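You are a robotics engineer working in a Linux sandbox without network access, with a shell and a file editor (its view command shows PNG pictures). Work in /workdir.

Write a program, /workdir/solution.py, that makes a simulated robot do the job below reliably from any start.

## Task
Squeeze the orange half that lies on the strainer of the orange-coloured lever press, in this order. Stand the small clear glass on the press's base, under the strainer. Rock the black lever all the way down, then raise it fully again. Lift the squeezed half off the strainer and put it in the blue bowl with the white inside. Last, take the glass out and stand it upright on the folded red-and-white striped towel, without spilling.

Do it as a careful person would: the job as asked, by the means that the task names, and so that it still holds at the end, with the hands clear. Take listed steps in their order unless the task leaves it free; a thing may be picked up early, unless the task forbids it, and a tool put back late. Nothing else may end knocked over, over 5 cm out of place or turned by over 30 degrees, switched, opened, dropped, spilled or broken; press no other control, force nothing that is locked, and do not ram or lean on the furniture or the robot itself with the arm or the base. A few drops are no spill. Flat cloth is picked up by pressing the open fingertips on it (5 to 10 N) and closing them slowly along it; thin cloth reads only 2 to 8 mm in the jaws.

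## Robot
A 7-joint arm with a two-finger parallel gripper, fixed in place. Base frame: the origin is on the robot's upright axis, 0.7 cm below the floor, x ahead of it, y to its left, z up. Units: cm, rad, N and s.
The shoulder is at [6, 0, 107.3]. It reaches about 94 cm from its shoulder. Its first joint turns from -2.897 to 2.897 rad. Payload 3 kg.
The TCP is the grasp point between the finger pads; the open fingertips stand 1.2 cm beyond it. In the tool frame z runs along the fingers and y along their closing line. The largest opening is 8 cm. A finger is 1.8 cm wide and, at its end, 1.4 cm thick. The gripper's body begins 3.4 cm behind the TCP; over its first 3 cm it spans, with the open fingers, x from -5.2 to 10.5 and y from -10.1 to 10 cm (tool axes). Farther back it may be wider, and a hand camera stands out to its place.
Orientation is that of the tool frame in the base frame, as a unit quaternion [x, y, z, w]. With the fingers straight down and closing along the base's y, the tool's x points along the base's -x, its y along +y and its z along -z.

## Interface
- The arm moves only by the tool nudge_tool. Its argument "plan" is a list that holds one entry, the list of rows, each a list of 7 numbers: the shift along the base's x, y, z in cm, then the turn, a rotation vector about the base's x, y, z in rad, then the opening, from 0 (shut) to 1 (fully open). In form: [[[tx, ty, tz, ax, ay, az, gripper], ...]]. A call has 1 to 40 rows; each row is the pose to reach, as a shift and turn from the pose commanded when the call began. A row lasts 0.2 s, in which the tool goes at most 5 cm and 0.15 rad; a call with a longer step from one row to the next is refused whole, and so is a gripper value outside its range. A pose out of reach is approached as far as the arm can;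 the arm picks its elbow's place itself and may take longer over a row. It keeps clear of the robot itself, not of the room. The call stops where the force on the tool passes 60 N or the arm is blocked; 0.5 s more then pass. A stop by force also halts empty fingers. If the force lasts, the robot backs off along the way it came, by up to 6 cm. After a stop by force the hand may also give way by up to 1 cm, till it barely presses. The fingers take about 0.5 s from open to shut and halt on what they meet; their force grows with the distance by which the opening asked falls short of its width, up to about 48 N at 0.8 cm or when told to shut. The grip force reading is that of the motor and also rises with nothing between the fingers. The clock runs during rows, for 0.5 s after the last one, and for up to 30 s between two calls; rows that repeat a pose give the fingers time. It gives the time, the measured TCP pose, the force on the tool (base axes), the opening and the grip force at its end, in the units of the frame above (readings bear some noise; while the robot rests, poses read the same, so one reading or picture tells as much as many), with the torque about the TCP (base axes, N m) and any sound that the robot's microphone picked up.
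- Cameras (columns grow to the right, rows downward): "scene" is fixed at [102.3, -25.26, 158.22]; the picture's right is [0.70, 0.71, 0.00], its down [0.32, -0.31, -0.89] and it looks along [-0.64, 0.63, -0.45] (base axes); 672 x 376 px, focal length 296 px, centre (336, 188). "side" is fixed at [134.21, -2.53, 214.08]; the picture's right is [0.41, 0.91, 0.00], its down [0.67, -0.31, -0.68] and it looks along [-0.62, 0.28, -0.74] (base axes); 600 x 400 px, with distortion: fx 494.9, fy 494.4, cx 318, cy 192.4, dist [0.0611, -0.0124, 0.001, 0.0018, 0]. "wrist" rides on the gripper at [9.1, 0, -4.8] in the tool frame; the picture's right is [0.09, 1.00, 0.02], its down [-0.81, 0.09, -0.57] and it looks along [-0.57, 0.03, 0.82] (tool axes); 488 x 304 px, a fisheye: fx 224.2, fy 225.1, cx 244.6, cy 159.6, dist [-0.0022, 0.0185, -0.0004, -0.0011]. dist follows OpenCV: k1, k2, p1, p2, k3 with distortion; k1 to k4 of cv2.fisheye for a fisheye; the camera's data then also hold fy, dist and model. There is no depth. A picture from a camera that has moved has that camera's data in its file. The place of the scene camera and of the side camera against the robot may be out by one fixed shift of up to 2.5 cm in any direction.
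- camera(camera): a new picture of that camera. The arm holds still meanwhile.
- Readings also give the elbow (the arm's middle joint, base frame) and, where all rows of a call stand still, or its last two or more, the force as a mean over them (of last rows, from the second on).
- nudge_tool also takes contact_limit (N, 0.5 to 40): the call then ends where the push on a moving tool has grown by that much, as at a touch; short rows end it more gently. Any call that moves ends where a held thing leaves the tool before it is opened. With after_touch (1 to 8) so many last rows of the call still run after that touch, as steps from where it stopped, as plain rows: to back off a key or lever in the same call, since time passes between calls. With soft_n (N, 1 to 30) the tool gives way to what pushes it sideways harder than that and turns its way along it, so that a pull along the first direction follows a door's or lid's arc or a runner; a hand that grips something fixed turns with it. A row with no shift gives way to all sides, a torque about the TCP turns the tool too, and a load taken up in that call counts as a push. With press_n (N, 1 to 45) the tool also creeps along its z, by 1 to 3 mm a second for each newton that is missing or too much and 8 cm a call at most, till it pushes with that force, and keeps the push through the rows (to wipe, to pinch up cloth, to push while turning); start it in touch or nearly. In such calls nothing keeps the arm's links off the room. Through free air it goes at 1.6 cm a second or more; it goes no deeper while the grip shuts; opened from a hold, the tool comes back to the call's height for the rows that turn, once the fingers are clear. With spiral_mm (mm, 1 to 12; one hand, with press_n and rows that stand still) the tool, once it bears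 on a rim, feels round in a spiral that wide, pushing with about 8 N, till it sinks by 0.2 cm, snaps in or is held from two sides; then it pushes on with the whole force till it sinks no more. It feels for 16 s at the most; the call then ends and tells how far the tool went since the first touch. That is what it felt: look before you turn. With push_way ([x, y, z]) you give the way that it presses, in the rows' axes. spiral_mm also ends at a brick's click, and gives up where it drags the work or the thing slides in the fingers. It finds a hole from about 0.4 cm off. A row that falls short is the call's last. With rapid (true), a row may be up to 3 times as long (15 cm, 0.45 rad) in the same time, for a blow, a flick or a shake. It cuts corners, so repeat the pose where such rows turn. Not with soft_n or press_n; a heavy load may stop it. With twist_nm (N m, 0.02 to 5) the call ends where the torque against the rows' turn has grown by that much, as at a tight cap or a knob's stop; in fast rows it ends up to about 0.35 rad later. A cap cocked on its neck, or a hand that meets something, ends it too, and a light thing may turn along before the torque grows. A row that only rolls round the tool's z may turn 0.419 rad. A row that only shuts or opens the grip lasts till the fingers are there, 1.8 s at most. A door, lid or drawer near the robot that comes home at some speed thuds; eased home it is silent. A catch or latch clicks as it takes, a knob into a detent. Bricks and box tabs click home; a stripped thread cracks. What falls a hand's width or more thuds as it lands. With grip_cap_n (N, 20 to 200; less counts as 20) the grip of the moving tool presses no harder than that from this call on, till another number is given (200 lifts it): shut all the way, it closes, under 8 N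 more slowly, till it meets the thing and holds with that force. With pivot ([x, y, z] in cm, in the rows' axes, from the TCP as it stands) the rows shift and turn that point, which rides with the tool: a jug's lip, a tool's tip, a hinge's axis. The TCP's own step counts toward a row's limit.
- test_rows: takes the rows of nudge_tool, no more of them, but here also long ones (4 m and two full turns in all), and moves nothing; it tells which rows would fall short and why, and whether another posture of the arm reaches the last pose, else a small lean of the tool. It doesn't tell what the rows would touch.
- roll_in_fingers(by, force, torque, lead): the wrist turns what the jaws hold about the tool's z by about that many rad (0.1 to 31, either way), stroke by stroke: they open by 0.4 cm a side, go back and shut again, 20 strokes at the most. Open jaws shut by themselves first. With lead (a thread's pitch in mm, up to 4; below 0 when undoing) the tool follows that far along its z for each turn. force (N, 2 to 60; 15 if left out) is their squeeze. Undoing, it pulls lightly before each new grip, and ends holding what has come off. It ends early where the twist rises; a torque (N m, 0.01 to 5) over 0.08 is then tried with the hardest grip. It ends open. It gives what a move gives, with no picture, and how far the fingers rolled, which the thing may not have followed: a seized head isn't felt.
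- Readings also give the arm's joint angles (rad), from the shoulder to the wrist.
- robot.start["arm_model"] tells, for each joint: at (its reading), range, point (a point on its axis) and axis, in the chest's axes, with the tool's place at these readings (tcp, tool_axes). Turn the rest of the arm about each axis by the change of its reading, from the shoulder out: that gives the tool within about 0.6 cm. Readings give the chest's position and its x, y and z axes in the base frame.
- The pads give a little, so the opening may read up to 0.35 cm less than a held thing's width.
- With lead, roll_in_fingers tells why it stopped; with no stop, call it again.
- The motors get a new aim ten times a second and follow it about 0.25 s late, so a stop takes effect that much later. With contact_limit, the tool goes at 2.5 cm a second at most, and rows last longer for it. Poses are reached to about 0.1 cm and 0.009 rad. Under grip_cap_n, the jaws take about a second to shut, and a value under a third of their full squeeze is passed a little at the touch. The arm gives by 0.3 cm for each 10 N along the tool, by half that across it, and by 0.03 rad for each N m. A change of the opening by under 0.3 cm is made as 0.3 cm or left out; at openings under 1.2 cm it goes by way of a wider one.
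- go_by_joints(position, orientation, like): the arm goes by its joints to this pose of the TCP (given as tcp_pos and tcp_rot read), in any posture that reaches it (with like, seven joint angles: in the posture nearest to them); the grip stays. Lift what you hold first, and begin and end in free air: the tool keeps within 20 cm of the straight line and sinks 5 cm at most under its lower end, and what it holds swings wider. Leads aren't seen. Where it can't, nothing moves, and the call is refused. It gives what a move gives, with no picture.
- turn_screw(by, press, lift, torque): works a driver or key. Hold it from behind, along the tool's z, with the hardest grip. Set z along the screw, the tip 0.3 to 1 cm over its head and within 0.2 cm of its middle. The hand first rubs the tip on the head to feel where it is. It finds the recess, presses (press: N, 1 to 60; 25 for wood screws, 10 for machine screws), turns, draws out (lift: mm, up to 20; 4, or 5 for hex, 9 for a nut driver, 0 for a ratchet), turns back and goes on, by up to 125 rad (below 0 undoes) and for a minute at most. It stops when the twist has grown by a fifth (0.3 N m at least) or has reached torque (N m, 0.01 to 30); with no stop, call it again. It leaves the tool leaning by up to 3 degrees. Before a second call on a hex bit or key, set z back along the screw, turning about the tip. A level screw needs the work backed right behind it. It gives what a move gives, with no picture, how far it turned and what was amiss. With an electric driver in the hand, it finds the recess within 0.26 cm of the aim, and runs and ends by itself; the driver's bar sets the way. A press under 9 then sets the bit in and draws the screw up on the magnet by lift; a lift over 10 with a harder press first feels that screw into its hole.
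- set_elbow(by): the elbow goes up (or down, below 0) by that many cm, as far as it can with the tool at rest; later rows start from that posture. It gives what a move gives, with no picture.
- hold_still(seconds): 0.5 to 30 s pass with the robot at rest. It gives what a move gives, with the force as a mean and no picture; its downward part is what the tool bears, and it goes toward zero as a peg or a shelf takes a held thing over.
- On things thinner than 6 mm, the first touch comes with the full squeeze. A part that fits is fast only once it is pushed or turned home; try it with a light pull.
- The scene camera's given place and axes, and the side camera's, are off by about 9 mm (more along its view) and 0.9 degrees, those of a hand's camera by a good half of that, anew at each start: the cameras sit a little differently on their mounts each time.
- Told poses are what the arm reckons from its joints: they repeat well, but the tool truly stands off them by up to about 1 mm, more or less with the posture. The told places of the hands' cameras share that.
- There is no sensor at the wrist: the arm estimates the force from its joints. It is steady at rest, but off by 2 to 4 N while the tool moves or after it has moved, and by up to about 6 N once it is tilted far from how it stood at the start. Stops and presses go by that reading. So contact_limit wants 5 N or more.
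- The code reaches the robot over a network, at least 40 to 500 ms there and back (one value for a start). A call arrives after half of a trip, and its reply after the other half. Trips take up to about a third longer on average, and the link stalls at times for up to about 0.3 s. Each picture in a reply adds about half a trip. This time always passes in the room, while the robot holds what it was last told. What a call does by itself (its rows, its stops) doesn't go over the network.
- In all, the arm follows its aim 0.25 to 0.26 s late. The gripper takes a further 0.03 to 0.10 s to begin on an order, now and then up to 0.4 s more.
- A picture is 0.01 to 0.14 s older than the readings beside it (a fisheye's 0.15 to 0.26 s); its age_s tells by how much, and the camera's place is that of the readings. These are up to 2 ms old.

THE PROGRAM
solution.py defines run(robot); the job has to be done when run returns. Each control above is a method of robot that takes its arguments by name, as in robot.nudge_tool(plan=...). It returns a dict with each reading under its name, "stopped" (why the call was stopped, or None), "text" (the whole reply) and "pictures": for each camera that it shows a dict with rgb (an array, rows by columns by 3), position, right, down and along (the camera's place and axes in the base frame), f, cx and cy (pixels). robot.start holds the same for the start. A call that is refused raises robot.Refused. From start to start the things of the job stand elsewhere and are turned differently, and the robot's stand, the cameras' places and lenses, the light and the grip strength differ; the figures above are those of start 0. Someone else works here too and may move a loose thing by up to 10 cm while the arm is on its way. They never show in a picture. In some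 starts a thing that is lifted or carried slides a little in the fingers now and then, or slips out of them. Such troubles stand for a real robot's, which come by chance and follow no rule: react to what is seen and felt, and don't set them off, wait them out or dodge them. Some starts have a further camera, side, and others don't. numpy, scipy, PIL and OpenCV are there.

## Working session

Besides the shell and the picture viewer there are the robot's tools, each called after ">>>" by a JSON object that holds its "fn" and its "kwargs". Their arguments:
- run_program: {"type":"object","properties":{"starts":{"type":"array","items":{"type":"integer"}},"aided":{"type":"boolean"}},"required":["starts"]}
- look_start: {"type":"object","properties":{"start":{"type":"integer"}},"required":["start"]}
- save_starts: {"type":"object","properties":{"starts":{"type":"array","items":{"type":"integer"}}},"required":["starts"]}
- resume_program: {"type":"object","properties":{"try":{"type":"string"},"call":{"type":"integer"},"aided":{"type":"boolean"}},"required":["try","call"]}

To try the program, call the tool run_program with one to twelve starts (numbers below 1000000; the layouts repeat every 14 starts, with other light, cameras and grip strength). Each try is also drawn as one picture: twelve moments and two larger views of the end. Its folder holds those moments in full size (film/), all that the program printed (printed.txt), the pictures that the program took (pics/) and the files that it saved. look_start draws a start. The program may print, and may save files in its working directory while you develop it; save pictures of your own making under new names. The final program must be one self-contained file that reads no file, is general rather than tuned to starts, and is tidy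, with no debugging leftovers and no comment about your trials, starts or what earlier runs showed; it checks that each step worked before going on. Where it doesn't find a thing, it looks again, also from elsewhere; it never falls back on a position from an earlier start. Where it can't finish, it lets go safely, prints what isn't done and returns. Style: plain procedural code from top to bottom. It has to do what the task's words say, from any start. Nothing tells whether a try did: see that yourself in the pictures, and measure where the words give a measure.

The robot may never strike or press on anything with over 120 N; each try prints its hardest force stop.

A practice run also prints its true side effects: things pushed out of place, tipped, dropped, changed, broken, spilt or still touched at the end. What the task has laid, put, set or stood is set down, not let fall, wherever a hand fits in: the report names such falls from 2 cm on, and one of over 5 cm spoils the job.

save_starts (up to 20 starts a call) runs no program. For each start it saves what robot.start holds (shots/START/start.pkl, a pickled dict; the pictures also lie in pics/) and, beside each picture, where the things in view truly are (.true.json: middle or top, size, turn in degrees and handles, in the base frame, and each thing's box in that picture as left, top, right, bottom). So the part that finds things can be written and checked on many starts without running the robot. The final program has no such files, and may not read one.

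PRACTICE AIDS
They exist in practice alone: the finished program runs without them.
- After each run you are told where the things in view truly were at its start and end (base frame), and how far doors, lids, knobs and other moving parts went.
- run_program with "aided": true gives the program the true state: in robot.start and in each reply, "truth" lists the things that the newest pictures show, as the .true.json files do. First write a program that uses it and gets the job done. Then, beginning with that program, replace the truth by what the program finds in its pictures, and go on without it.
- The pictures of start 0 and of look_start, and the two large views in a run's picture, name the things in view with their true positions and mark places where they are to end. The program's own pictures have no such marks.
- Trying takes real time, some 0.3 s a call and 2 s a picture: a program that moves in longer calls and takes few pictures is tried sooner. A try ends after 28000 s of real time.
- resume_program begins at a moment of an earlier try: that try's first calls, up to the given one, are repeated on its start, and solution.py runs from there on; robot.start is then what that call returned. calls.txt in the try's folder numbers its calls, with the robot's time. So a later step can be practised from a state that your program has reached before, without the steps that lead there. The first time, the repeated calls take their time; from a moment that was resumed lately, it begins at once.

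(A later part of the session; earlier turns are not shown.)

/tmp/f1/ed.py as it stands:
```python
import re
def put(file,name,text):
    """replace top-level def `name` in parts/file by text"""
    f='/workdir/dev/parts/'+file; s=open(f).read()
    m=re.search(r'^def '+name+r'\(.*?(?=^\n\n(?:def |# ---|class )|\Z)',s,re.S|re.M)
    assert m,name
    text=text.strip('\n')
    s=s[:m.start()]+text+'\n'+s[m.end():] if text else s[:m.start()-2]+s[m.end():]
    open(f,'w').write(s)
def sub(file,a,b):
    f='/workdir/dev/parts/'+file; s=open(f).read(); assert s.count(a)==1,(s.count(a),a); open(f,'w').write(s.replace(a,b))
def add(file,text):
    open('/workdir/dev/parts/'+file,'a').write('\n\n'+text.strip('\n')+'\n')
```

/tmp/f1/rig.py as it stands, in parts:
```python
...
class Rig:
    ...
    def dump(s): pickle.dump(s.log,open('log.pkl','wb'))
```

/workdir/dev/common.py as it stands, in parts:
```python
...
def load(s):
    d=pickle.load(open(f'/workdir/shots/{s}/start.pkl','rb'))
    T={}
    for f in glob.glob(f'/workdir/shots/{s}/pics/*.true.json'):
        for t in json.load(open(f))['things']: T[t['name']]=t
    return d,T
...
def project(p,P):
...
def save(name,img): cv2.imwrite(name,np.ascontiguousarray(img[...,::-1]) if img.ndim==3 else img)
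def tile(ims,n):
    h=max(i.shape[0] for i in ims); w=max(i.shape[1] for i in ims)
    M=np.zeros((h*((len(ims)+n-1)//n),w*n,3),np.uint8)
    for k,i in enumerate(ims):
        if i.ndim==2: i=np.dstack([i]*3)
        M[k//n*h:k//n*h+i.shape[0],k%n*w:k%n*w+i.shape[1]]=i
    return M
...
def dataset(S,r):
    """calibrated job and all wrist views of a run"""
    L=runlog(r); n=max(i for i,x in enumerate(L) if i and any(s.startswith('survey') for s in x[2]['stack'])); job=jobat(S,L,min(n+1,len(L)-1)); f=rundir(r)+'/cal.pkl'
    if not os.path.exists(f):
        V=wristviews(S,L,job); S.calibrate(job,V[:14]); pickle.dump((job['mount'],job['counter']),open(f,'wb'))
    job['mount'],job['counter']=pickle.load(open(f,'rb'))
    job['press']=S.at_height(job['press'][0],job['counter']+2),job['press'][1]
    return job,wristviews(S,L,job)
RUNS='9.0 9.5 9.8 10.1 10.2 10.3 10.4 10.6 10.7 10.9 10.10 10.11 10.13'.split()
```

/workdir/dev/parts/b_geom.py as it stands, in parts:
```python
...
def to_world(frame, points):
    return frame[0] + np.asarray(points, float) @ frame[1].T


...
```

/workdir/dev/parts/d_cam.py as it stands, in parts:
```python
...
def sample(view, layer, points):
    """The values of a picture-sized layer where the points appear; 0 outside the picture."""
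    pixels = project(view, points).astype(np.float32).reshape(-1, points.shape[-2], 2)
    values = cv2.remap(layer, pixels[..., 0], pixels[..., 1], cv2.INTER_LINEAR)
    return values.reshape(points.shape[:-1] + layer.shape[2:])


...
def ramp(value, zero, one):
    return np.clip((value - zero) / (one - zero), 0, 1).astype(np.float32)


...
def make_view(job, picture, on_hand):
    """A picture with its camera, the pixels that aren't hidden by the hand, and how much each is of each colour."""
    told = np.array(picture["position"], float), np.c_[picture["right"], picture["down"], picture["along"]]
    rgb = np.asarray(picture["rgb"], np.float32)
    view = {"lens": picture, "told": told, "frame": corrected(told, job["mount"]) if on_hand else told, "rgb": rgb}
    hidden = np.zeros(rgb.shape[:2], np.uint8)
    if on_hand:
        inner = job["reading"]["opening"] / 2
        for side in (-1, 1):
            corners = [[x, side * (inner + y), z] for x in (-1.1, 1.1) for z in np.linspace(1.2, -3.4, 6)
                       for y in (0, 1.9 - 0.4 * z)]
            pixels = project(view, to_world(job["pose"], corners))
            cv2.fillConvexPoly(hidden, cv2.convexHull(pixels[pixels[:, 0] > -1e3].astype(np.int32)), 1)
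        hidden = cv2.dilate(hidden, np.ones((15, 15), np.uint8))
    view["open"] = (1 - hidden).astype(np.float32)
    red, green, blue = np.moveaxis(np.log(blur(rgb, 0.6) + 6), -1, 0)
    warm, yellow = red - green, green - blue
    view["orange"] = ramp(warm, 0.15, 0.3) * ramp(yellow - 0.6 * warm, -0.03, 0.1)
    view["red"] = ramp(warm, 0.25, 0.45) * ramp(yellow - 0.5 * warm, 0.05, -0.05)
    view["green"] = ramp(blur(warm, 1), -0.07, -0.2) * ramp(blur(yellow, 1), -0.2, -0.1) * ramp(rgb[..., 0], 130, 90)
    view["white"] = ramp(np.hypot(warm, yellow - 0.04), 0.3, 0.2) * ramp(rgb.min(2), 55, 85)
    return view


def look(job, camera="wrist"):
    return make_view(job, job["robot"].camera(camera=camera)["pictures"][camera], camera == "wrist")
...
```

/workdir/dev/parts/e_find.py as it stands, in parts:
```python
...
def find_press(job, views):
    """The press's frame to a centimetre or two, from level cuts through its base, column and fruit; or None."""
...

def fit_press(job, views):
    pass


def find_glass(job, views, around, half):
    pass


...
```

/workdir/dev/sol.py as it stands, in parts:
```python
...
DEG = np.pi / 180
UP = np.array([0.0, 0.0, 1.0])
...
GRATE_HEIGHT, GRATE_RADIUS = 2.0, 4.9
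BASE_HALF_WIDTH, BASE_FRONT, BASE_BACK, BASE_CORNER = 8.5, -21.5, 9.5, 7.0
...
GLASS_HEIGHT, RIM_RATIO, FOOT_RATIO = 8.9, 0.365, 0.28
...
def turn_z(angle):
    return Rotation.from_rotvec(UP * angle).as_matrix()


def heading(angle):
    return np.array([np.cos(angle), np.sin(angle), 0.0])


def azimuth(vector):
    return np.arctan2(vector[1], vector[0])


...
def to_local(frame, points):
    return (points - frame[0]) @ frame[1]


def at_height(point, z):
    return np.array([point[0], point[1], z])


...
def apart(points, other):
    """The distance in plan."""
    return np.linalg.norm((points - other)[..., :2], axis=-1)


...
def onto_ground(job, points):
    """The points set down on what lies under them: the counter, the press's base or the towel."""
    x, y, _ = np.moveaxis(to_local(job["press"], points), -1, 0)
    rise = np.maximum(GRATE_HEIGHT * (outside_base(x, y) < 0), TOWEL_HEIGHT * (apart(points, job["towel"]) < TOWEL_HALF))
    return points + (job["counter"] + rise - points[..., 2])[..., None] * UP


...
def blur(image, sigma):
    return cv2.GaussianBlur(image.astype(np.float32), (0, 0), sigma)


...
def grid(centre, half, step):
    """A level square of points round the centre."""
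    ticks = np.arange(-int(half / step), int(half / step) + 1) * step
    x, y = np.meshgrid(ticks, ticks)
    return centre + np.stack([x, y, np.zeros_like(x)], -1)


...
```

View /workdir/dev/z.png

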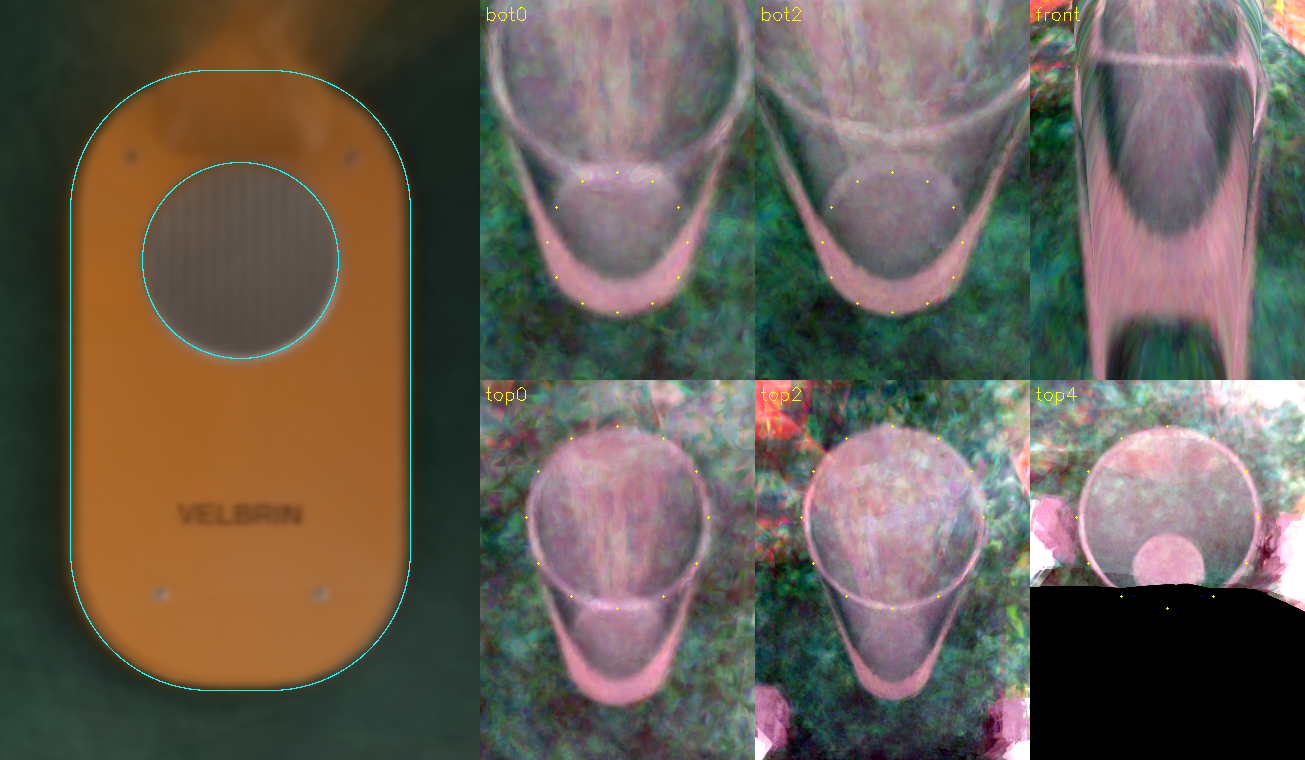

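```bash
cd /workdir/dev; export OMP_NUM_THREADS=1 OPENBLAS_NUM_THREADS=1; cat > t18.py <<'EOF'
from common import *
import sol as S
ims=[]
for r,k in (('10.7',9),('10.9',7),('10.13',9),('10.2',5),('10.7',25)):
    job,V=dataset(S,r); v=V[k]; rgb=S.blur(v['rgb'],.8); lo,hi=rgb.min(2),rgb.max(2)
    m=cv2.erode((S.blur(v['green'],3)>.3).astype(np.uint8),np.ones((21,21),np.uint8))>0
    A,B=(lo-S.blur(lo,6))[m],(hi-S.blur(hi,6))[m]; a=(A*B).sum()/(B*B).sum()
    h=lo-a*hi; hp=(rgb-S.blur(rgb,6))[m]; C=np.cov(hp.T); w=np.linalg.solve(C,np.ones(3)*60-rgb[m].mean(0)); w/=np.abs(w).max()
    print(r,round(a,2),A.std(),(A-a*B).std(),w,(hp@w).std(),rgb[m].mean(0))
    def sh(x): s=(x-S.blur(x,6))[m].std(); return np.clip(100+(x-np.median(x[m]))/s*14,0,255).astype(np.uint8)
    ims+=[sh(np.log((lo+6)/(hi+6))),sh(h),sh(rgb@w)]
save('z.png',tile(ims,3))
EOF
python3 t18.py; cat /tmp/a.txt
```

```text
10.7 0.63 5.7206626 2.1961539 [-0.08 -0.65  1.  ] 1.0817433140695238 [34.63 51.72 40.28]
10.9 0.49 4.46224 2.8534398 [ 0.23 -0.89  1.  ] 1.1786843624694299 [22.57 45.57 39.25]
10.13 0.66 4.5053325 1.7829676 [ 0.31 -0.99  1.  ] 1.1663171768477243 [27.47 40.94 34.33]
10.2 0.64 5.368884 2.0083907 [-0.25 -0.51  1.  ] 0.845980405976556 [28.78 44.85 30.52]
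10.7 0.64 6.128507 2.488295 [-0.19 -0.6   1.  ] 0.9609974825859925 [24.12 42.63 29.71]
```

View /workdir/dev/z.png

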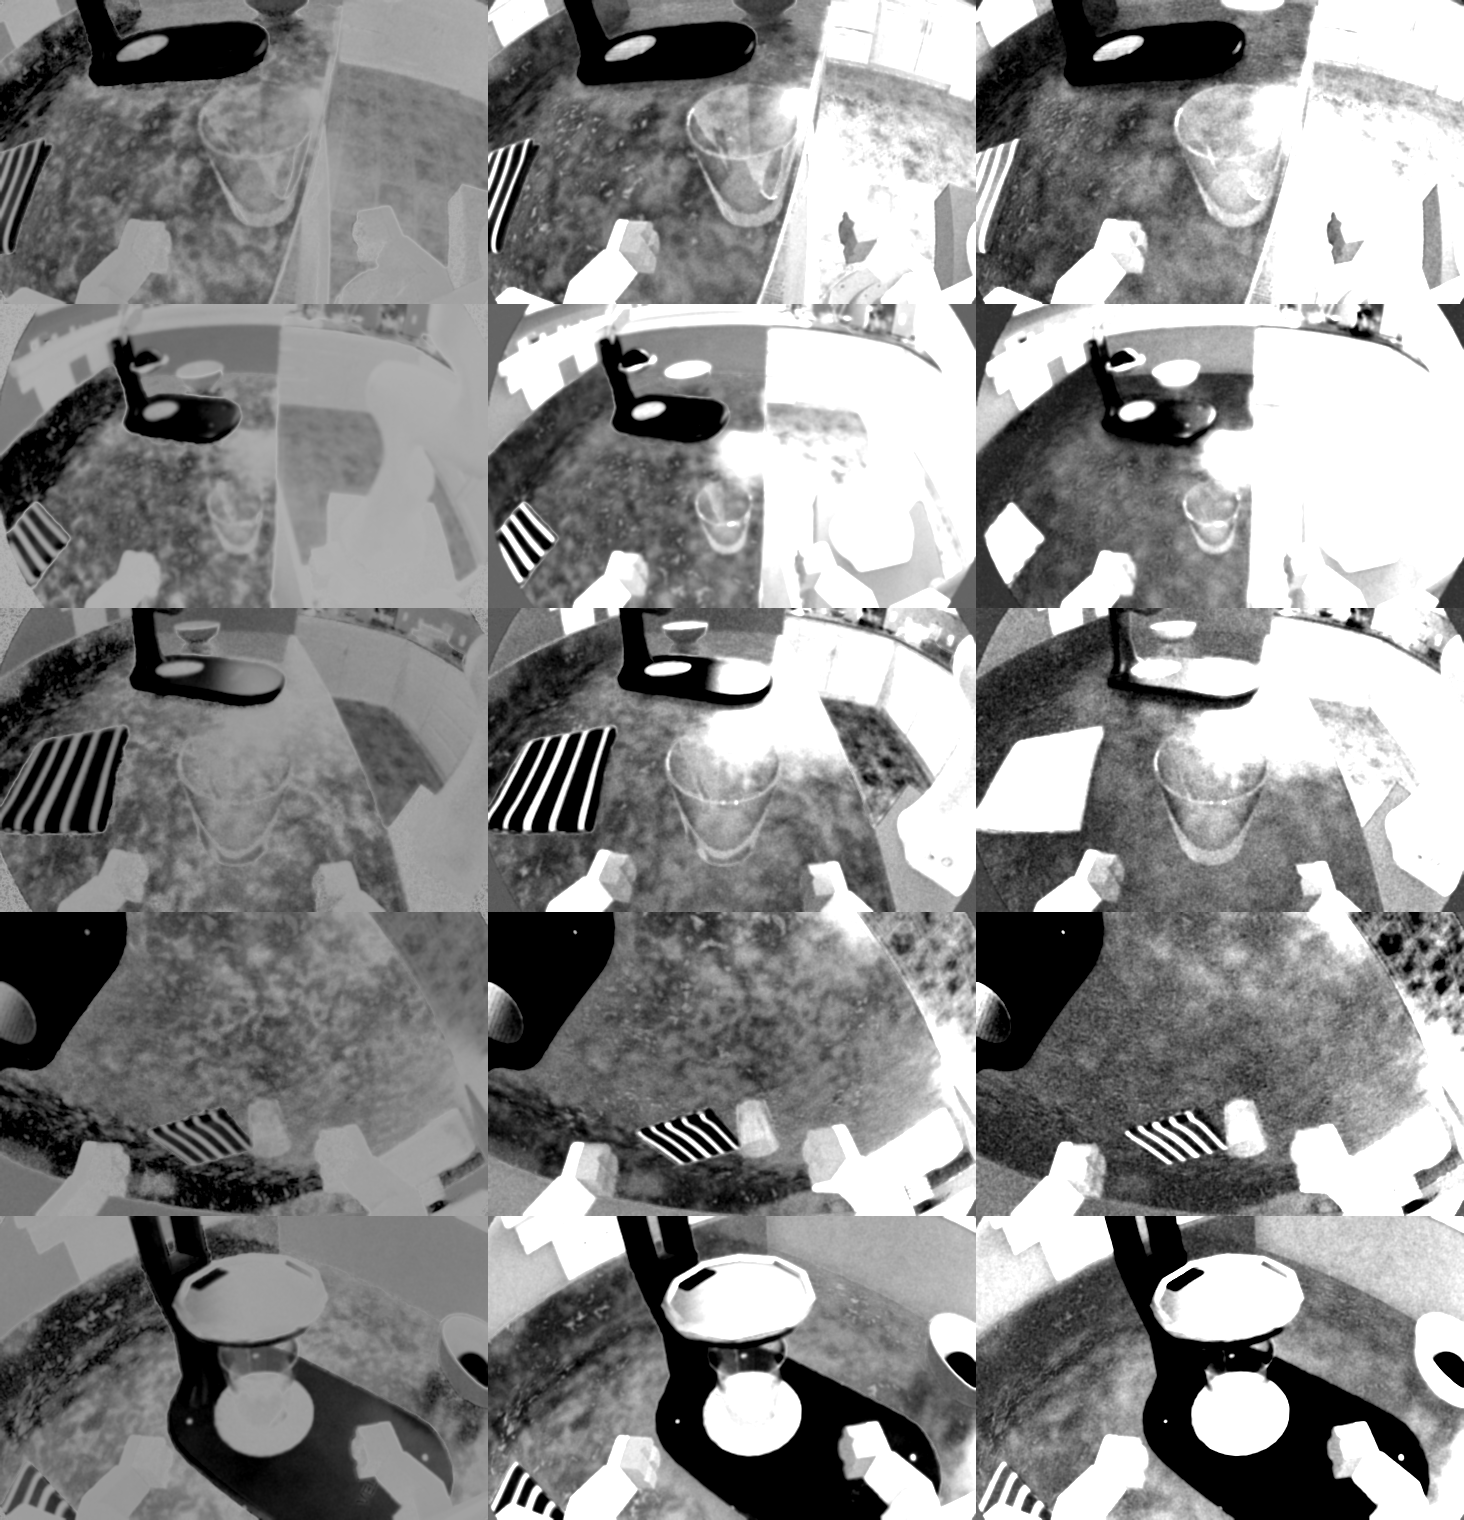

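```bash
cd /workdir/dev; export OMP_NUM_THREADS=1 OPENBLAS_NUM_THREADS=1; python3 - <<'EOF'
from ed import *
sub('d_cam.py','''    return view


def look(''','''    view["haze"] = haze(blur(rgb, 0.7), cv2.erode(blur(view["green"], 3), np.ones((21, 21))) > 0.2)
    return view


def haze(rgb, stone):
    """The mix of colours in which the stone's grain cancels and the grey haze of glass stands out most."""
    if stone.sum() < 2000:
        return rgb[..., 2] - 0.75 * rgb[..., 1]
    grain = np.cov((rgb - blur(rgb, 5))[stone].T) + 0.02 * np.eye(3)
    mix = np.linalg.solve(grain, 1.4 * rgb[stone][:, 1].mean() - rgb[stone].mean(0))
    return (rgb @ mix / np.sqrt(mix @ grain @ mix)).astype(np.float32)


def look(''')
add('d_cam.py','''
def climb(score, start, steps):
    """The best values near start, and their score. The score function takes many rows of values at once."""
    moves = np.array(list(itertools.product(*[np.arange(-2, 3) * step if step else [0] for step in steps])))
    for scale in (1, 1, 0.5, 0.25):
        tried = start + scale * moves
        scores = score(tried)
        start = tried[np.argmax(scores)]
    return start, scores.max()
''')
put('e_find.py','fit_press','''
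def press_fits(views, height, places):
    """How well the edges of the base and the grate show for each place (x, y, turn) of the press."""
    normals = np.array([heading(angle) for angle in np.arange(5, 360, 10) * DEG])
    x, front, back = BASE_HALF_WIDTH - BASE_CORNER, BASE_FRONT + BASE_CORNER, BASE_BACK - BASE_CORNER
    corners = np.where(normals > 0, [x, back, 0], [-x, front, 0]) + BASE_CORNER * normals
    sides = np.array([[side * BASE_HALF_WIDTH, y, 0] for side in (-1, 1) for y in np.linspace(front, back, 14)])
    outward = np.r_[normals, np.sign(sides) * [1, 0, 0], -normals]
    edge = np.r_[corners, sides, GRATE_RADIUS * normals]
    turns = Rotation.from_rotvec(places[:, 2:] * UP).as_matrix().transpose(0, 2, 1)
    points, outward = edge @ turns + (places * [1, 1, 0] + height * UP)[:, None], outward @ turns
    total, count = 0, 30
    for view in views:
        toward = view["frame"][0] - points
        # The near side of the base is outlined by its lower edge, the far side by its upper one.
        sunk = np.where((toward * outward).sum(2) > 0, 1.5, 0.3) * (np.arange(len(edge)) < len(edge) - len(normals))
        span = outward * np.linalg.norm(toward, axis=2, keepdims=True) / 120
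        inner, outer = (sample(view, np.dstack([blur(view["orange"], 1.2), view["open"]]),
                               points - sunk[..., None] * UP + sign * span) for sign in (-1, 1))
        seen = inner[..., 1] * outer[..., 1]
        total, count = total + (seen * (inner - outer)[..., 0]).sum(1), count + seen.sum(1)
    return total / count


def fit_press(job, views):
    """The press's frame to a millimetre or two, if it stands about where it is thought to; or None."""
    position, axes = job["press"]
    height = job["counter"] + GRATE_HEIGHT
    place = [position[0], position[1], azimuth(axes[:, 0])]
    for scale in (0.6, 0.15):
        place, fit = climb(lambda places: press_fits(views, height, places), place, scale * np.array([1, 1, 4 * DEG]))
    job["fit"] = fit
    return (at_height(place, height), turn_z(place[2])) if fit > 0.3 else None
''')
put('e_find.py','find_glass','''
def glass_outline(eye, glasses):
    """Points on the rim and on the outline of each glass (x, y, z, height), and the way out from its axis at each."""
    feet, tall = glasses[:, :3], glasses[:, 3:]
    toward = eye - feet
    waist = FOOT_RATIO * tall + (RIM_RATIO - FOOT_RATIO) * toward[:, 2:]
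    flank = np.arccos(np.minimum(waist / (apart(eye, feet)[:, None] + 1e-6), 1))
    side = np.linspace(0.1, 0.8, 6)
    level = np.r_[np.ones(20), np.zeros(12), side, side]
    angle = np.r_[np.arange(20) * 18 * DEG, np.zeros(24)] + flank * np.r_[np.zeros(20), np.linspace(-1, 1, 12), [-1] * 6, [1] * 6]
    angle += azimuth(toward.T)[:, None]
    outward = np.stack([np.cos(angle), np.sin(angle), np.zeros_like(angle)], -1)
    radius = FOOT_RATIO + (RIM_RATIO - FOOT_RATIO) * level
    return feet[:, None] + tall[..., None] * (radius[:, None] * outward + level[:, None] * UP), outward


def glass_fits(views, glasses, span):
    """How clearly each glass (x, y, z, height) shows: its outline is hazier than what lies `span` outside it."""
    total, count = 0, 8
    for view in views:
        points, outward = glass_outline(view["frame"][0], glasses)
        layers = np.dstack([view["haze"], view["open"]])
        inner, outer = (sample(view, layers, points + shift * outward) for shift in (-0.4 * span, span))
        seen = inner[..., 1] * outer[..., 1]
        total, count = total + (seen * np.tanh((inner - outer)[..., 0] / 3)).sum(1), count + seen.sum(1)
    return total / count


def find_glass(job, views, around, half):
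    pass
''')
EOF
./build.sh; cat > t19.py <<'EOF'
from common import *
import sol as S,time
for r in RUNS:
    job,V=dataset(S,r); P=job['press']; t=time.time()
    job['press']=S.find_press(job,V[:8]); e=lambda F:np.r_[S.to_local(P,F[0])[:2],np.degrees(S.azimuth(P[1].T@F[1][:,0]))] if F else np.full(3,np.nan)
    a=e(job['press']); F=S.fit_press(job,V[:8]); print(r,a,e(F),round(job['fit'],2),round(time.time()-t,1),end=' | ')
    job['press']=F; o=[]
    for v in V:
        if 'lever' in v['stack'] or 'pick_up_orange' in v['stack'] or ('set_glass' in v['stack'] and 'under' in v['stack']): G=S.fit_press(job,[v]); o.append(f"{job['fit']:.2f}/{np.linalg.norm(e(G)[:2]):.1f}")
    print(*o)
EOF
python3 t19.py; cat /tmp/a.txt
```

```text
9.0 [ 0.59  0.02 -1.88] [ 0.22  0.1  -0.68] 0.47 1.4 | 0.00/nan 0.41/0.3 0.00/nan 0.00/nan
9.5 [ 0.35  0.09 -1.21] [ 0.08  0.13 -0.46] 0.66 1.3 | 0.31/0.2 0.44/0.1 0.29/nan 0.30/0.2
9.8 [ 0.28 -0.05 -1.92] [-0.07 -0.01 -0.12] 0.54 1.2 | 0.48/0.1 0.34/0.1 0.47/0.1 0.48/0.1
10.1 [ 0.49  0.24 -1.25] [ 0.14 -0.09 -0.8 ] 0.59 1.2 | 0.45/0.3 0.47/0.3 0.00/nan 0.00/nan 0.41/0.2 0.00/nan 0.35/0.2
10.2 [-0.26 -0.2  -2.8 ] [ 0.12  0.09 -0.7 ] 0.56 1.8 | 0.36/0.1 0.40/0.1 0.12/nan 0.10/nan 0.47/0.2 0.12/nan 0.35/0.3
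10.3 [-0.07 -0.27 -0.7 ] [ 0.02  0.2  -0.25] 0.58 1.4 | 0.37/0.1 0.41/0.1 0.31/0.2 0.27/nan 0.43/0.2 0.29/nan 0.39/0.2
10.4 [ 0.34 -0.11 -2.89] [-0.04  0.07 -0.34] 0.54 1.4 | 0.41/0.1 0.45/0.1 0.00/nan 0.00/nan 0.40/0.2 0.00/nan 0.38/0.1
10.6 [-0.35 -0.22 -1.17] [ 0.01 -0.01 -0.12] 0.58 1.5 | 0.35/0.2 0.37/0.2 0.18/nan 0.17/nan 0.41/0.1 0.20/nan 0.37/0.1
10.7 [-0.04  0.63 -3.58] [-0.11  0.18 -0.13] 0.61 1.4 | 0.42/0.1 0.46/0.1 0.00/nan 0.00/nan 0.47/0.1 0.00/nan 0.37/0.1
10.9 [-0.42  0.28  0.86] [ 0.04  0.04 -0.79] 0.51 1.5 | 0.37/0.1 0.40/0.0 0.37/0.1 0.36/0.0 0.44/0.1 0.36/0.1 0.40/0.1
10.10 [-0.43 -0.26  0.27] [ 0.06 -0.07 -0.48] 0.64 1.2 | 0.39/0.2 0.45/0.2 0.34/0.1 0.34/0.2 0.47/0.3 0.35/0.2 0.41/0.3
10.11 [ 0.49 -0.05 -0.3 ] [ 0.05  0.07 -0.45] 0.63 1.7 | 0.37/0.2 0.41/0.1 0.42/0.2 0.40/0.2 0.46/0.1 0.40/0.2 0.23/nan
10.13 [-0.52  0.16 -4.08] [-0.09 -0.14 -0.48] 0.53 1.3 | 0.42/0.3 0.45/0.3 0.41/0.4 0.38/0.2 0.42/0.1 0.39/0.2 0.37/0.4
```

```bash
cd /workdir/dev; export OMP_NUM_THREADS=1 OPENBLAS_NUM_THREADS=1; cat > gl.py <<'EOF'
from common import *
import sol as S,time,collections
def cases(runs):
  out=[]
  for r in runs:
    job,V=dataset(S,r); cnt=collections.Counter()
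    for v in V:
        t=v['T']['juice glass']; st=v['stack']; foot=S.onto_ground(job,np.array(t['centre']))
        if 'pick_up_glass' in st and 'search' not in st: k='pick'
        elif 'set_glass' in st: k='set'
        elif 'pick_up_orange' in st: k='orange'
        else: continue
        on='grate' if S.apart(foot,job['press'][0])<2 else 'base' if foot[2]>job['counter']+1.9 else 'towel' if foot[2]>job['counter']+1 else 'counter'
        k=on+' '+k; cnt[k]+=1
        out.append((r,k+str(cnt[k]-1),job,{a:(v[a].astype(np.uint8) if a in('rgb','open') else v[a]) for a in ('frame','lens','rgb','haze','open','i')},np.r_[foot,t['size'][2]]))
  return out
def test(C,fits,half=5):
    R=collections.defaultdict(list)
    for r,k,job,v,g in C:
        pts=S.grid(g[:3]+[.13,.17,0],half,.4).reshape(-1,3); G=np.c_[pts,np.full(len(pts),g[3])]; v=dict(v)
        sc=fits([v],G); false=sc[S.apart(pts,g[:3])>1.5].max()
        b,s=S.climb(lambda G:fits([v],G),G[sc.argmax()],[.15,.15,0,0]); tr=sc[S.apart(pts,g[:3])<.5].max()
        R[k].append((max(tr,s if S.apart(b[:3],g[:3])<.5 else 0),false,S.apart(b[:3],g[:3])))
    return {k:np.array(x) for k,x in R.items()}
def show(R):
    for k,x in R.items(): print(f'{k:16s} n{len(x)} true min {x[:,0].min():.2f} med {np.median(x[:,0]):.2f} | false max {x[:,1].max():.2f} med {np.median(x[:,1]):.2f} | margin min {(x[:,0]-x[:,1]).min():.2f} | err med {np.median(x[:,2]):.2f} max {x[:,2].max():.2f}')
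if __name__=='__main__':
    C=cases(RUNS[3:]); pickle.dump(C,open('/tmp/C.pkl','wb'))
    show(test(C,lambda V,G:S.glass_fits(V,G,.3)))
EOF
python3 gl.py; cat /tmp/a.txt
```

```text
counter pick0    n10 true min 0.48 med 0.72 | false max 0.29 med 0.25 | margin min 0.32 | err med 0.12 max 0.27
counter pick1    n10 true min 0.10 med 0.63 | false max 0.41 med 0.27 | margin min -0.13 | err med 0.18 max 5.85
counter pick2    n10 true min 0.11 med 0.62 | false max 0.46 med 0.29 | margin min -0.13 | err med 0.18 max 5.93
counter pick3    n10 true min 0.45 med 0.67 | false max 0.34 med 0.24 | margin min 0.22 | err med 0.10 max 0.36
counter pick4    n10 true min 0.11 med 0.50 | false max 0.32 med 0.23 | margin min -0.11 | err med 0.15 max 6.06
grate set0       n10 true min 0.00 med 0.00 | false max 0.48 med 0.32 | margin min -0.48 | err med 2.73 max 5.86
grate set1       n10 true min 0.00 med 0.01 | false max 0.39 med 0.29 | margin min -0.37 | err med 2.44 max 6.22
grate orange0    n10 true min 0.25 med 0.65 | false max 0.42 med 0.32 | margin min -0.04 | err med 0.20 max 3.10
grate pick0      n9 true min 0.00 med 0.00 | false max 0.39 med 0.32 | margin min -0.39 | err med 4.50 max 6.30
grate pick1      n9 true min 0.00 med 0.00 | false max 0.44 med 0.33 | margin min -0.42 | err med 4.75 max 5.20
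grate pick2      n8 true min 0.00 med 0.00 | false max 0.35 med 0.30 | margin min -0.35 | err med 2.35 max 5.56
grate pick3      n8 true min 0.00 med 0.00 | false max 0.48 med 0.32 | margin min -0.48 | err med 3.33 max 6.38
grate pick4      n8 true min 0.00 med 0.00 | false max 0.45 med 0.31 | margin min -0.45 | err med 5.32 max 6.07
towel set0       n9 true min 0.00 med 0.04 | false max 0.41 med 0.28 | margin min -0.37 | err med 4.67 max 6.02
towel set1       n9 true min 0.00 med 0.12 | false max 0.42 med 0.30 | margin min -0.30 | err med 2.36 max 6.13
base pick0       n1 true min 0.71 med 0.71 | false max 0.36 med 0.36 | margin min 0.35 | err med 0.11 max 0.11
base pick1       n1 true min 0.52 med 0.52 | false max 0.26 med 0.26 | margin min 0.26 | err med 0.21 max 0.21
base pick2       n1 true min 0.63 med 0.63 | false max 0.34 med 0.34 | margin min 0.29 | err med 0.25 max 0.25
base pick3       n1 true min 0.70 med 0.70 | false max 0.36 med 0.36 | margin min 0.34 | err med 0.12 max 0.12
base pick4       n1 true min 0.73 med 0.73 | false max 0.36 med 0.36 | margin min 0.37 | err med 0.20 max 0.20
base pick5       n1 true min 0.57 med 0.57 | false max 0.33 med 0.33 | margin min 0.24 | err med 0.09 max 0.09
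glass 56 of 56
```

```bash
cd /workdir/dev; export OMP_NUM_THREADS=1 OPENBLAS_NUM_THREADS=1; cat > t20.py <<'EOF'
from gl import *
C=pickle.load(open('/tmp/C.pkl','rb')); ims=[]
def crop(v,g,lab,hz):
    pts,_=S.glass_outline(v['frame'][0],g[None]); uv=S.project(v,pts)[0]; c=(uv.min(0)+uv.max(0))/2; z=230/np.ptp(uv,axis=0).max()
    M=np.array([[z,0,145-z*c[0]],[0,z,145-z*c[1]]]); im=cv2.warpAffine(v['rgb'],M,(290,290),flags=cv2.INTER_CUBIC)
    if hz: h=cv2.warpAffine(v['haze'],M,(290,290)); im=np.dstack([np.clip(110+(h-np.median(h))*12,0,255).astype(np.uint8)]*3)
    for p in uv[::2]: cv2.circle(im,tuple((M@[*p,1]).round().astype(int).tolist()),1,(0,255,255),-1)
    cv2.putText(im,lab,(3,14),0,.5,(255,255,0),1); return im
if __name__=='__main__':
  for r,k,job,v,g in C:
    s=S.glass_fits([v],g[None],.3)[0]
    if 'counter' in k and s<.2: ims+=[crop(v,g,f'{r} {k} {s:.2f}',1)]
  for r,k,job,v,g in C:
    s=S.glass_fits([v],g[None],.3)[0]
    if r in('10.1','10.9','10.13') and k in('grate set1','grate pick0','grate pick2','grate pick4','towel set1'): ims+=[crop(v,g,f'{r} {k} {s:.2f}',0)]
  save('z.png',tile(ims[:20],5))
EOF
python3 t20.py
```

```text
(no output)
```

View /workdir/dev/z.png

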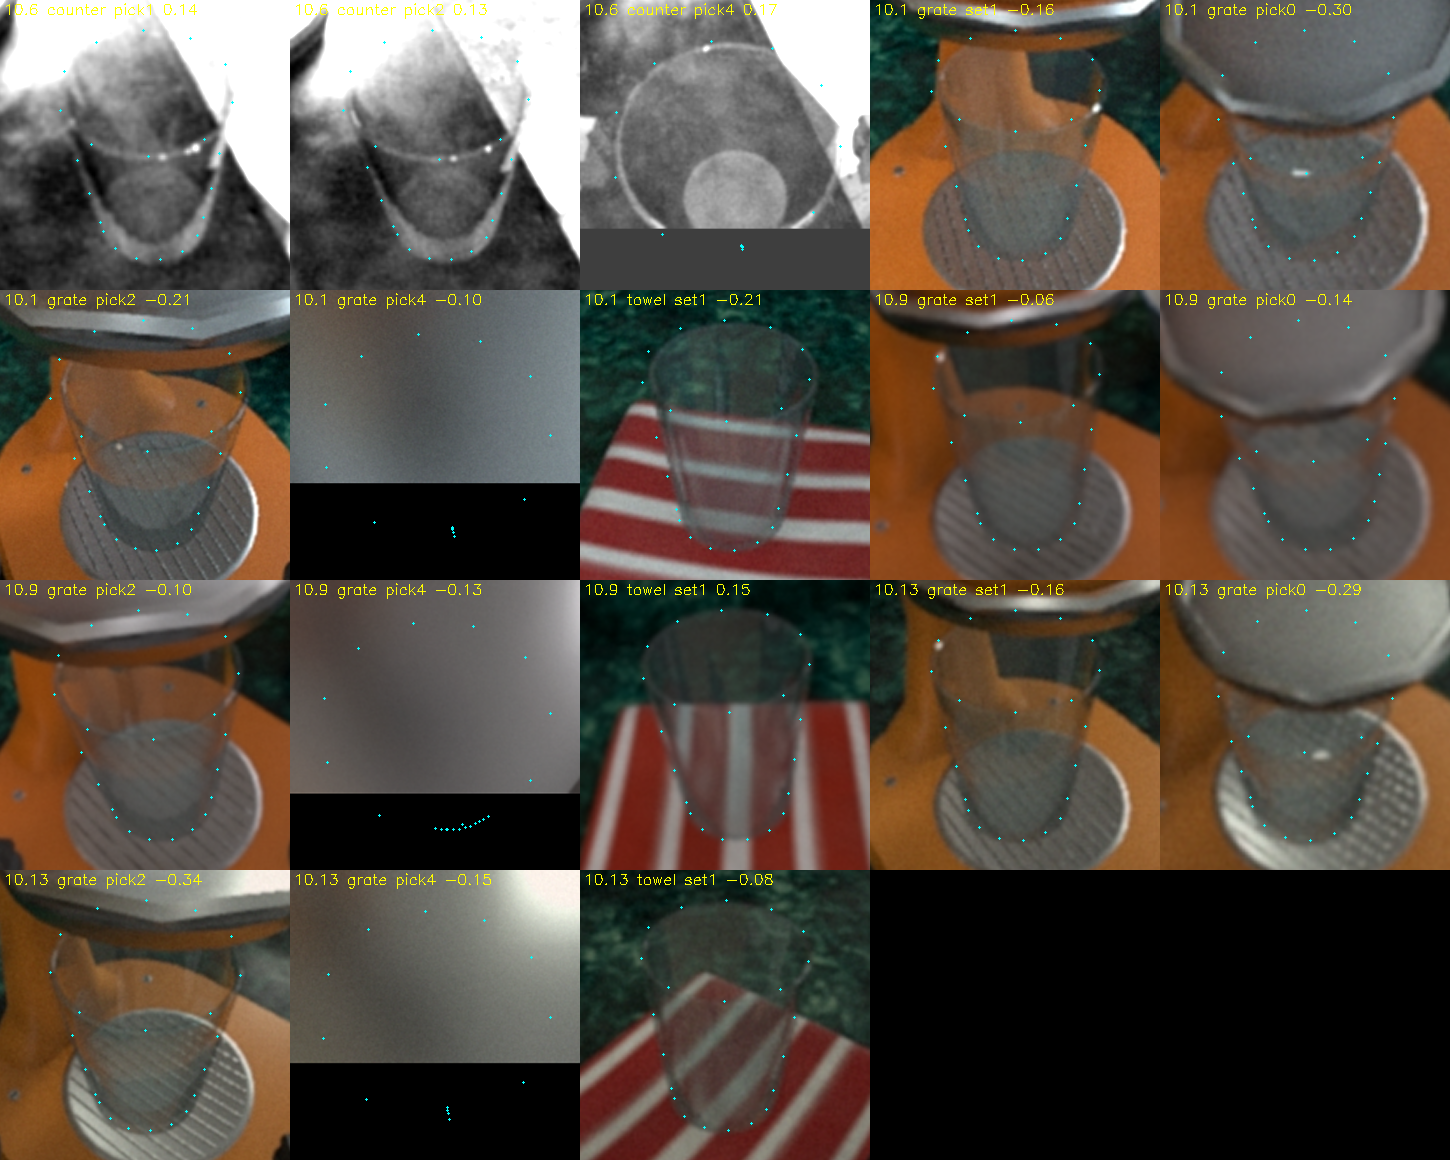

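```bash
cd /workdir/dev; export OMP_NUM_THREADS=1 OPENBLAS_NUM_THREADS=1; cat > t21.py <<'EOF'
from gl import *
import sys
C=[c for c in pickle.load(open('/tmp/C.pkl','rb')) if c[1] not in('grate pick3','grate pick4')]
def prep(v):
    if 'L' in v: return
    rgb=S.blur(v['rgb'],.7); l=np.log(rgb+6); st=cv2.erode(((l[...,1]-l[...,0])>.07).astype(np.uint8),np.ones((9,9)))>0
    lev=np.median(rgb[st][:,1]) if st.sum()>500 else 45
    v['L']=np.dstack([v['haze'],np.log((rgb.max(2)+3)/lev),v['open']]).astype(np.float32)
def unhid(job,eye,pts):
    c=S.to_world(job['press'],S.SEAT); t=(c[2]-eye[2])/(pts[...,2:]-eye[2]); return ~((S.apart(eye+t*(pts-eye),c)<5.7)&(t[...,0]>0))
P0=dict(rim=.358,foot=.28,i=.12,o=.3,th=3,td=.08,b0=1.3,b1=2.,ridge=0.,ri=.5,neg=1.,big=1e3,c0=8)
def fits(job,v,G,P):
    S.RIM_RATIO,S.FOOT_RATIO=P['rim'],P['foot']; prep(v)
    pts,out=S.glass_outline(v['frame'][0],G)
    a,b=(S.sample(v,v['L'],pts+s*out) for s in(-P['i'],P['o']))
    def ev(a,b):
        w=S.ramp(b[...,1],np.log(P['b0']),np.log(P['b1'])); d=a-b
        e=(1-w)*np.tanh(d[...,0]/P['th'])+w*np.tanh(-d[...,1]/P['td'])
        return np.where(e<0,e*P['neg'],e)/(1+(d[...,1]/P['big'])**4)
    e=ev(a,b)
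    if P['ridge']: c=S.sample(v,v['L'],pts[:,:20]-P['ri']*out[:,:20]); e[:,:20]=(1-P['ridge']/2)*e[:,:20]+P['ridge']*ev(a[:,:20],c)
    seen=a[...,2]*b[...,2]*unhid(job,v['frame'][0],pts)
    return (seen*e).sum(1)/(P['c0']+seen.sum(1))
def run(P):
    R=collections.defaultdict(list)
    for c in C:
        for k,x in test([c],lambda V,G:fits(c[2],V[0],G,P),3.6).items(): R[k].append(x[0])
    return {k:np.array(x) for k,x in R.items()}
def val(R):
    x=np.concatenate(list(R.values())); f=np.percentile(x[:,1],90); return np.mean(np.sort(x[:,0])[:15])/f+.3*np.median(x[:,0])/f-np.minimum(x[:,2],1).mean()
P=dict(P0); best=val(run(P)); print(best)
for k,vs in dict(b0=(1.,1.6),b1=(1.7,2.6),big=(.8,.5),ridge=(.4,.8),td=(.04,.14),th=(2,5),i=(.05,.2),o=(.2,.42),rim=(.352,.364),foot=(.27,.29),neg=(.5,1.6),c0=(16,30)).items():
    o=[]
    for x in vs:
        q=val(run(dict(P,**{k:x}))); o.append((q,x))
    print(k,[(x,round(q,2)) for q,x in o],flush=True)
    if max(o)[0]>best+.015: best,P[k]=max(o)
print(P,best); show(run(P))
EOF
python3 t21.py | sed 's/np.float64//g'; cat /tmp/a.txt
```

```text
1.0117949396995412
b0 [(1.0, (0.91)), (1.6, (1.05))]
b1 [(1.7, (1.09)), (2.6, (0.79))]
big [(0.8, (1.0)), (0.5, (0.88))]
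ridge [(0.4, (1.19)), (0.8, (1.05))]
td [(0.04, (1.07)), (0.14, (1.21))]
th [(2, (1.15)), (5, (1.19))]
i [(0.05, (1.25)), (0.2, (1.15))]
o [(0.2, (1.05)), (0.42, (1.14))]
rim [(0.352, (1.1)), (0.364, (1.15))]
foot [(0.27, (1.16)), (0.29, (1.13))]
neg [(0.5, (1.17)), (1.6, (1.25))]
c0 [(16, (1.08)), (30, (0.97))]
{'rim': 0.358, 'foot': 0.28, 'i': 0.05, 'o': 0.3, 'th': 3, 'td': 0.14, 'b0': 1.6, 'b1': 1.7, 'ridge': 0.4, 'ri': 0.5, 'neg': 1.0, 'big': 1000.0, 'c0': 8} 1.2491054464965363
counter pick0    n10 true min 0.59 med 0.65 | false max 0.38 med 0.23 | margin min 0.27 | err med 0.12 max 0.27
counter pick1    n10 true min 0.53 med 0.66 | false max 0.35 med 0.29 | margin min 0.26 | err med 0.14 max 0.35
counter pick2    n10 true min 0.57 med 0.69 | false max 0.37 med 0.27 | margin min 0.31 | err med 0.11 max 0.33
counter pick3    n10 true min 0.65 med 0.74 | false max 0.39 med 0.26 | margin min 0.32 | err med 0.10 max 0.33
counter pick4    n10 true min 0.13 med 0.53 | false max 0.27 med 0.23 | margin min -0.09 | err med 0.14 max 3.22
grate set0       n10 true min 0.43 med 0.56 | false max 0.39 med 0.33 | margin min 0.11 | err med 0.11 max 0.25
grate set1       n10 true min 0.39 med 0.52 | false max 0.37 med 0.32 | margin min 0.13 | err med 0.14 max 0.20
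grate orange0    n10 true min 0.19 med 0.42 | false max 0.36 med 0.30 | margin min -0.15 | err med 0.26 max 2.55
grate pick0      n9 true min 0.33 med 0.46 | false max 0.37 med 0.33 | margin min -0.03 | err med 0.15 max 2.91
grate pick1      n9 true min 0.43 med 0.51 | false max 0.39 med 0.33 | margin min 0.10 | err med 0.13 max 0.33
grate pick2      n8 true min 0.42 med 0.61 | false max 0.41 med 0.32 | margin min 0.12 | err med 0.13 max 0.30
towel set0       n9 true min 0.39 med 0.64 | false max 0.31 med 0.24 | margin min 0.18 | err med 0.15 max 0.33
towel set1       n9 true min 0.51 med 0.64 | false max 0.29 med 0.26 | margin min 0.28 | err med 0.10 max 0.31
base pick0       n1 true min 0.71 med 0.71 | false max 0.33 med 0.33 | margin min 0.38 | err med 0.10 max 0.10
base pick1       n1 true min 0.55 med 0.55 | false max 0.23 med 0.23 | margin min 0.32 | err med 0.13 max 0.13
base pick2       n1 true min 0.59 med 0.59 | false max 0.23 med 0.23 | margin min 0.36 | err med 0.05 max 0.05
base pick3       n1 true min 0.70 med 0.70 | false max 0.17 med 0.17 | margin min 0.53 | err med 0.12 max 0.12
base pick4       n1 true min 0.68 med 0.68 | false max 0.24 med 0.24 | margin min 0.44 | err med 0.07 max 0.07
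base pick5       n1 true min 0.50 med 0.50 | false max 0.17 med 0.17 | margin min 0.32 | err med 0.06 max 0.06
glass 56 of 56
base 2 L 2 Stopped: I can't reach the glass 0 [5. 2.] 89 cpu 10
Traceback (most recent call last):
  File "/tmp/f1/fake.py", line 86, in <module>
    for m in sys.argv[1].split(','): print(m,sum(dry(n,m,b-a==1) for n in range(a,b)),'of',b-a,flush=True)
                                             ~~~^^^^^^^^^^^^^^^^^^^^^^^^^^^^^^^^^^^^^
  File "/tmp/f1/fake.py", line 86, in <genexpr>
    for m in sys.argv[1].split(','): print(m,sum(dry(n,m,b-a==1) for n in range(a,b)),'of',b-a,flush=True)
                                                 ~~~^^^^^^^^^^^^
  File "/tmp/f1/fake.py", line 82, in dry
    if not ok and last: why(*last,top=1)
                        ~~~^^^^^^^^^^^^^
  File "/tmp/f1/why.py", line 25, in why
    t=bad[:,k].argmax(); print('  opt',which[k],'at',round(T[t],2),'miss',M[t,k].round(3),blame(job,Q[t,k],ignore),Q[t,k],'way',S.free_way(job,Q[0,k],()) is not None, blame(job,Q[0,k],()))
                                                                                                                                ~~~~~~~~~~^^^^^^^^^^^^^^^
TypeError: free_way() takes 2 positional arguments but 3 were given
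```

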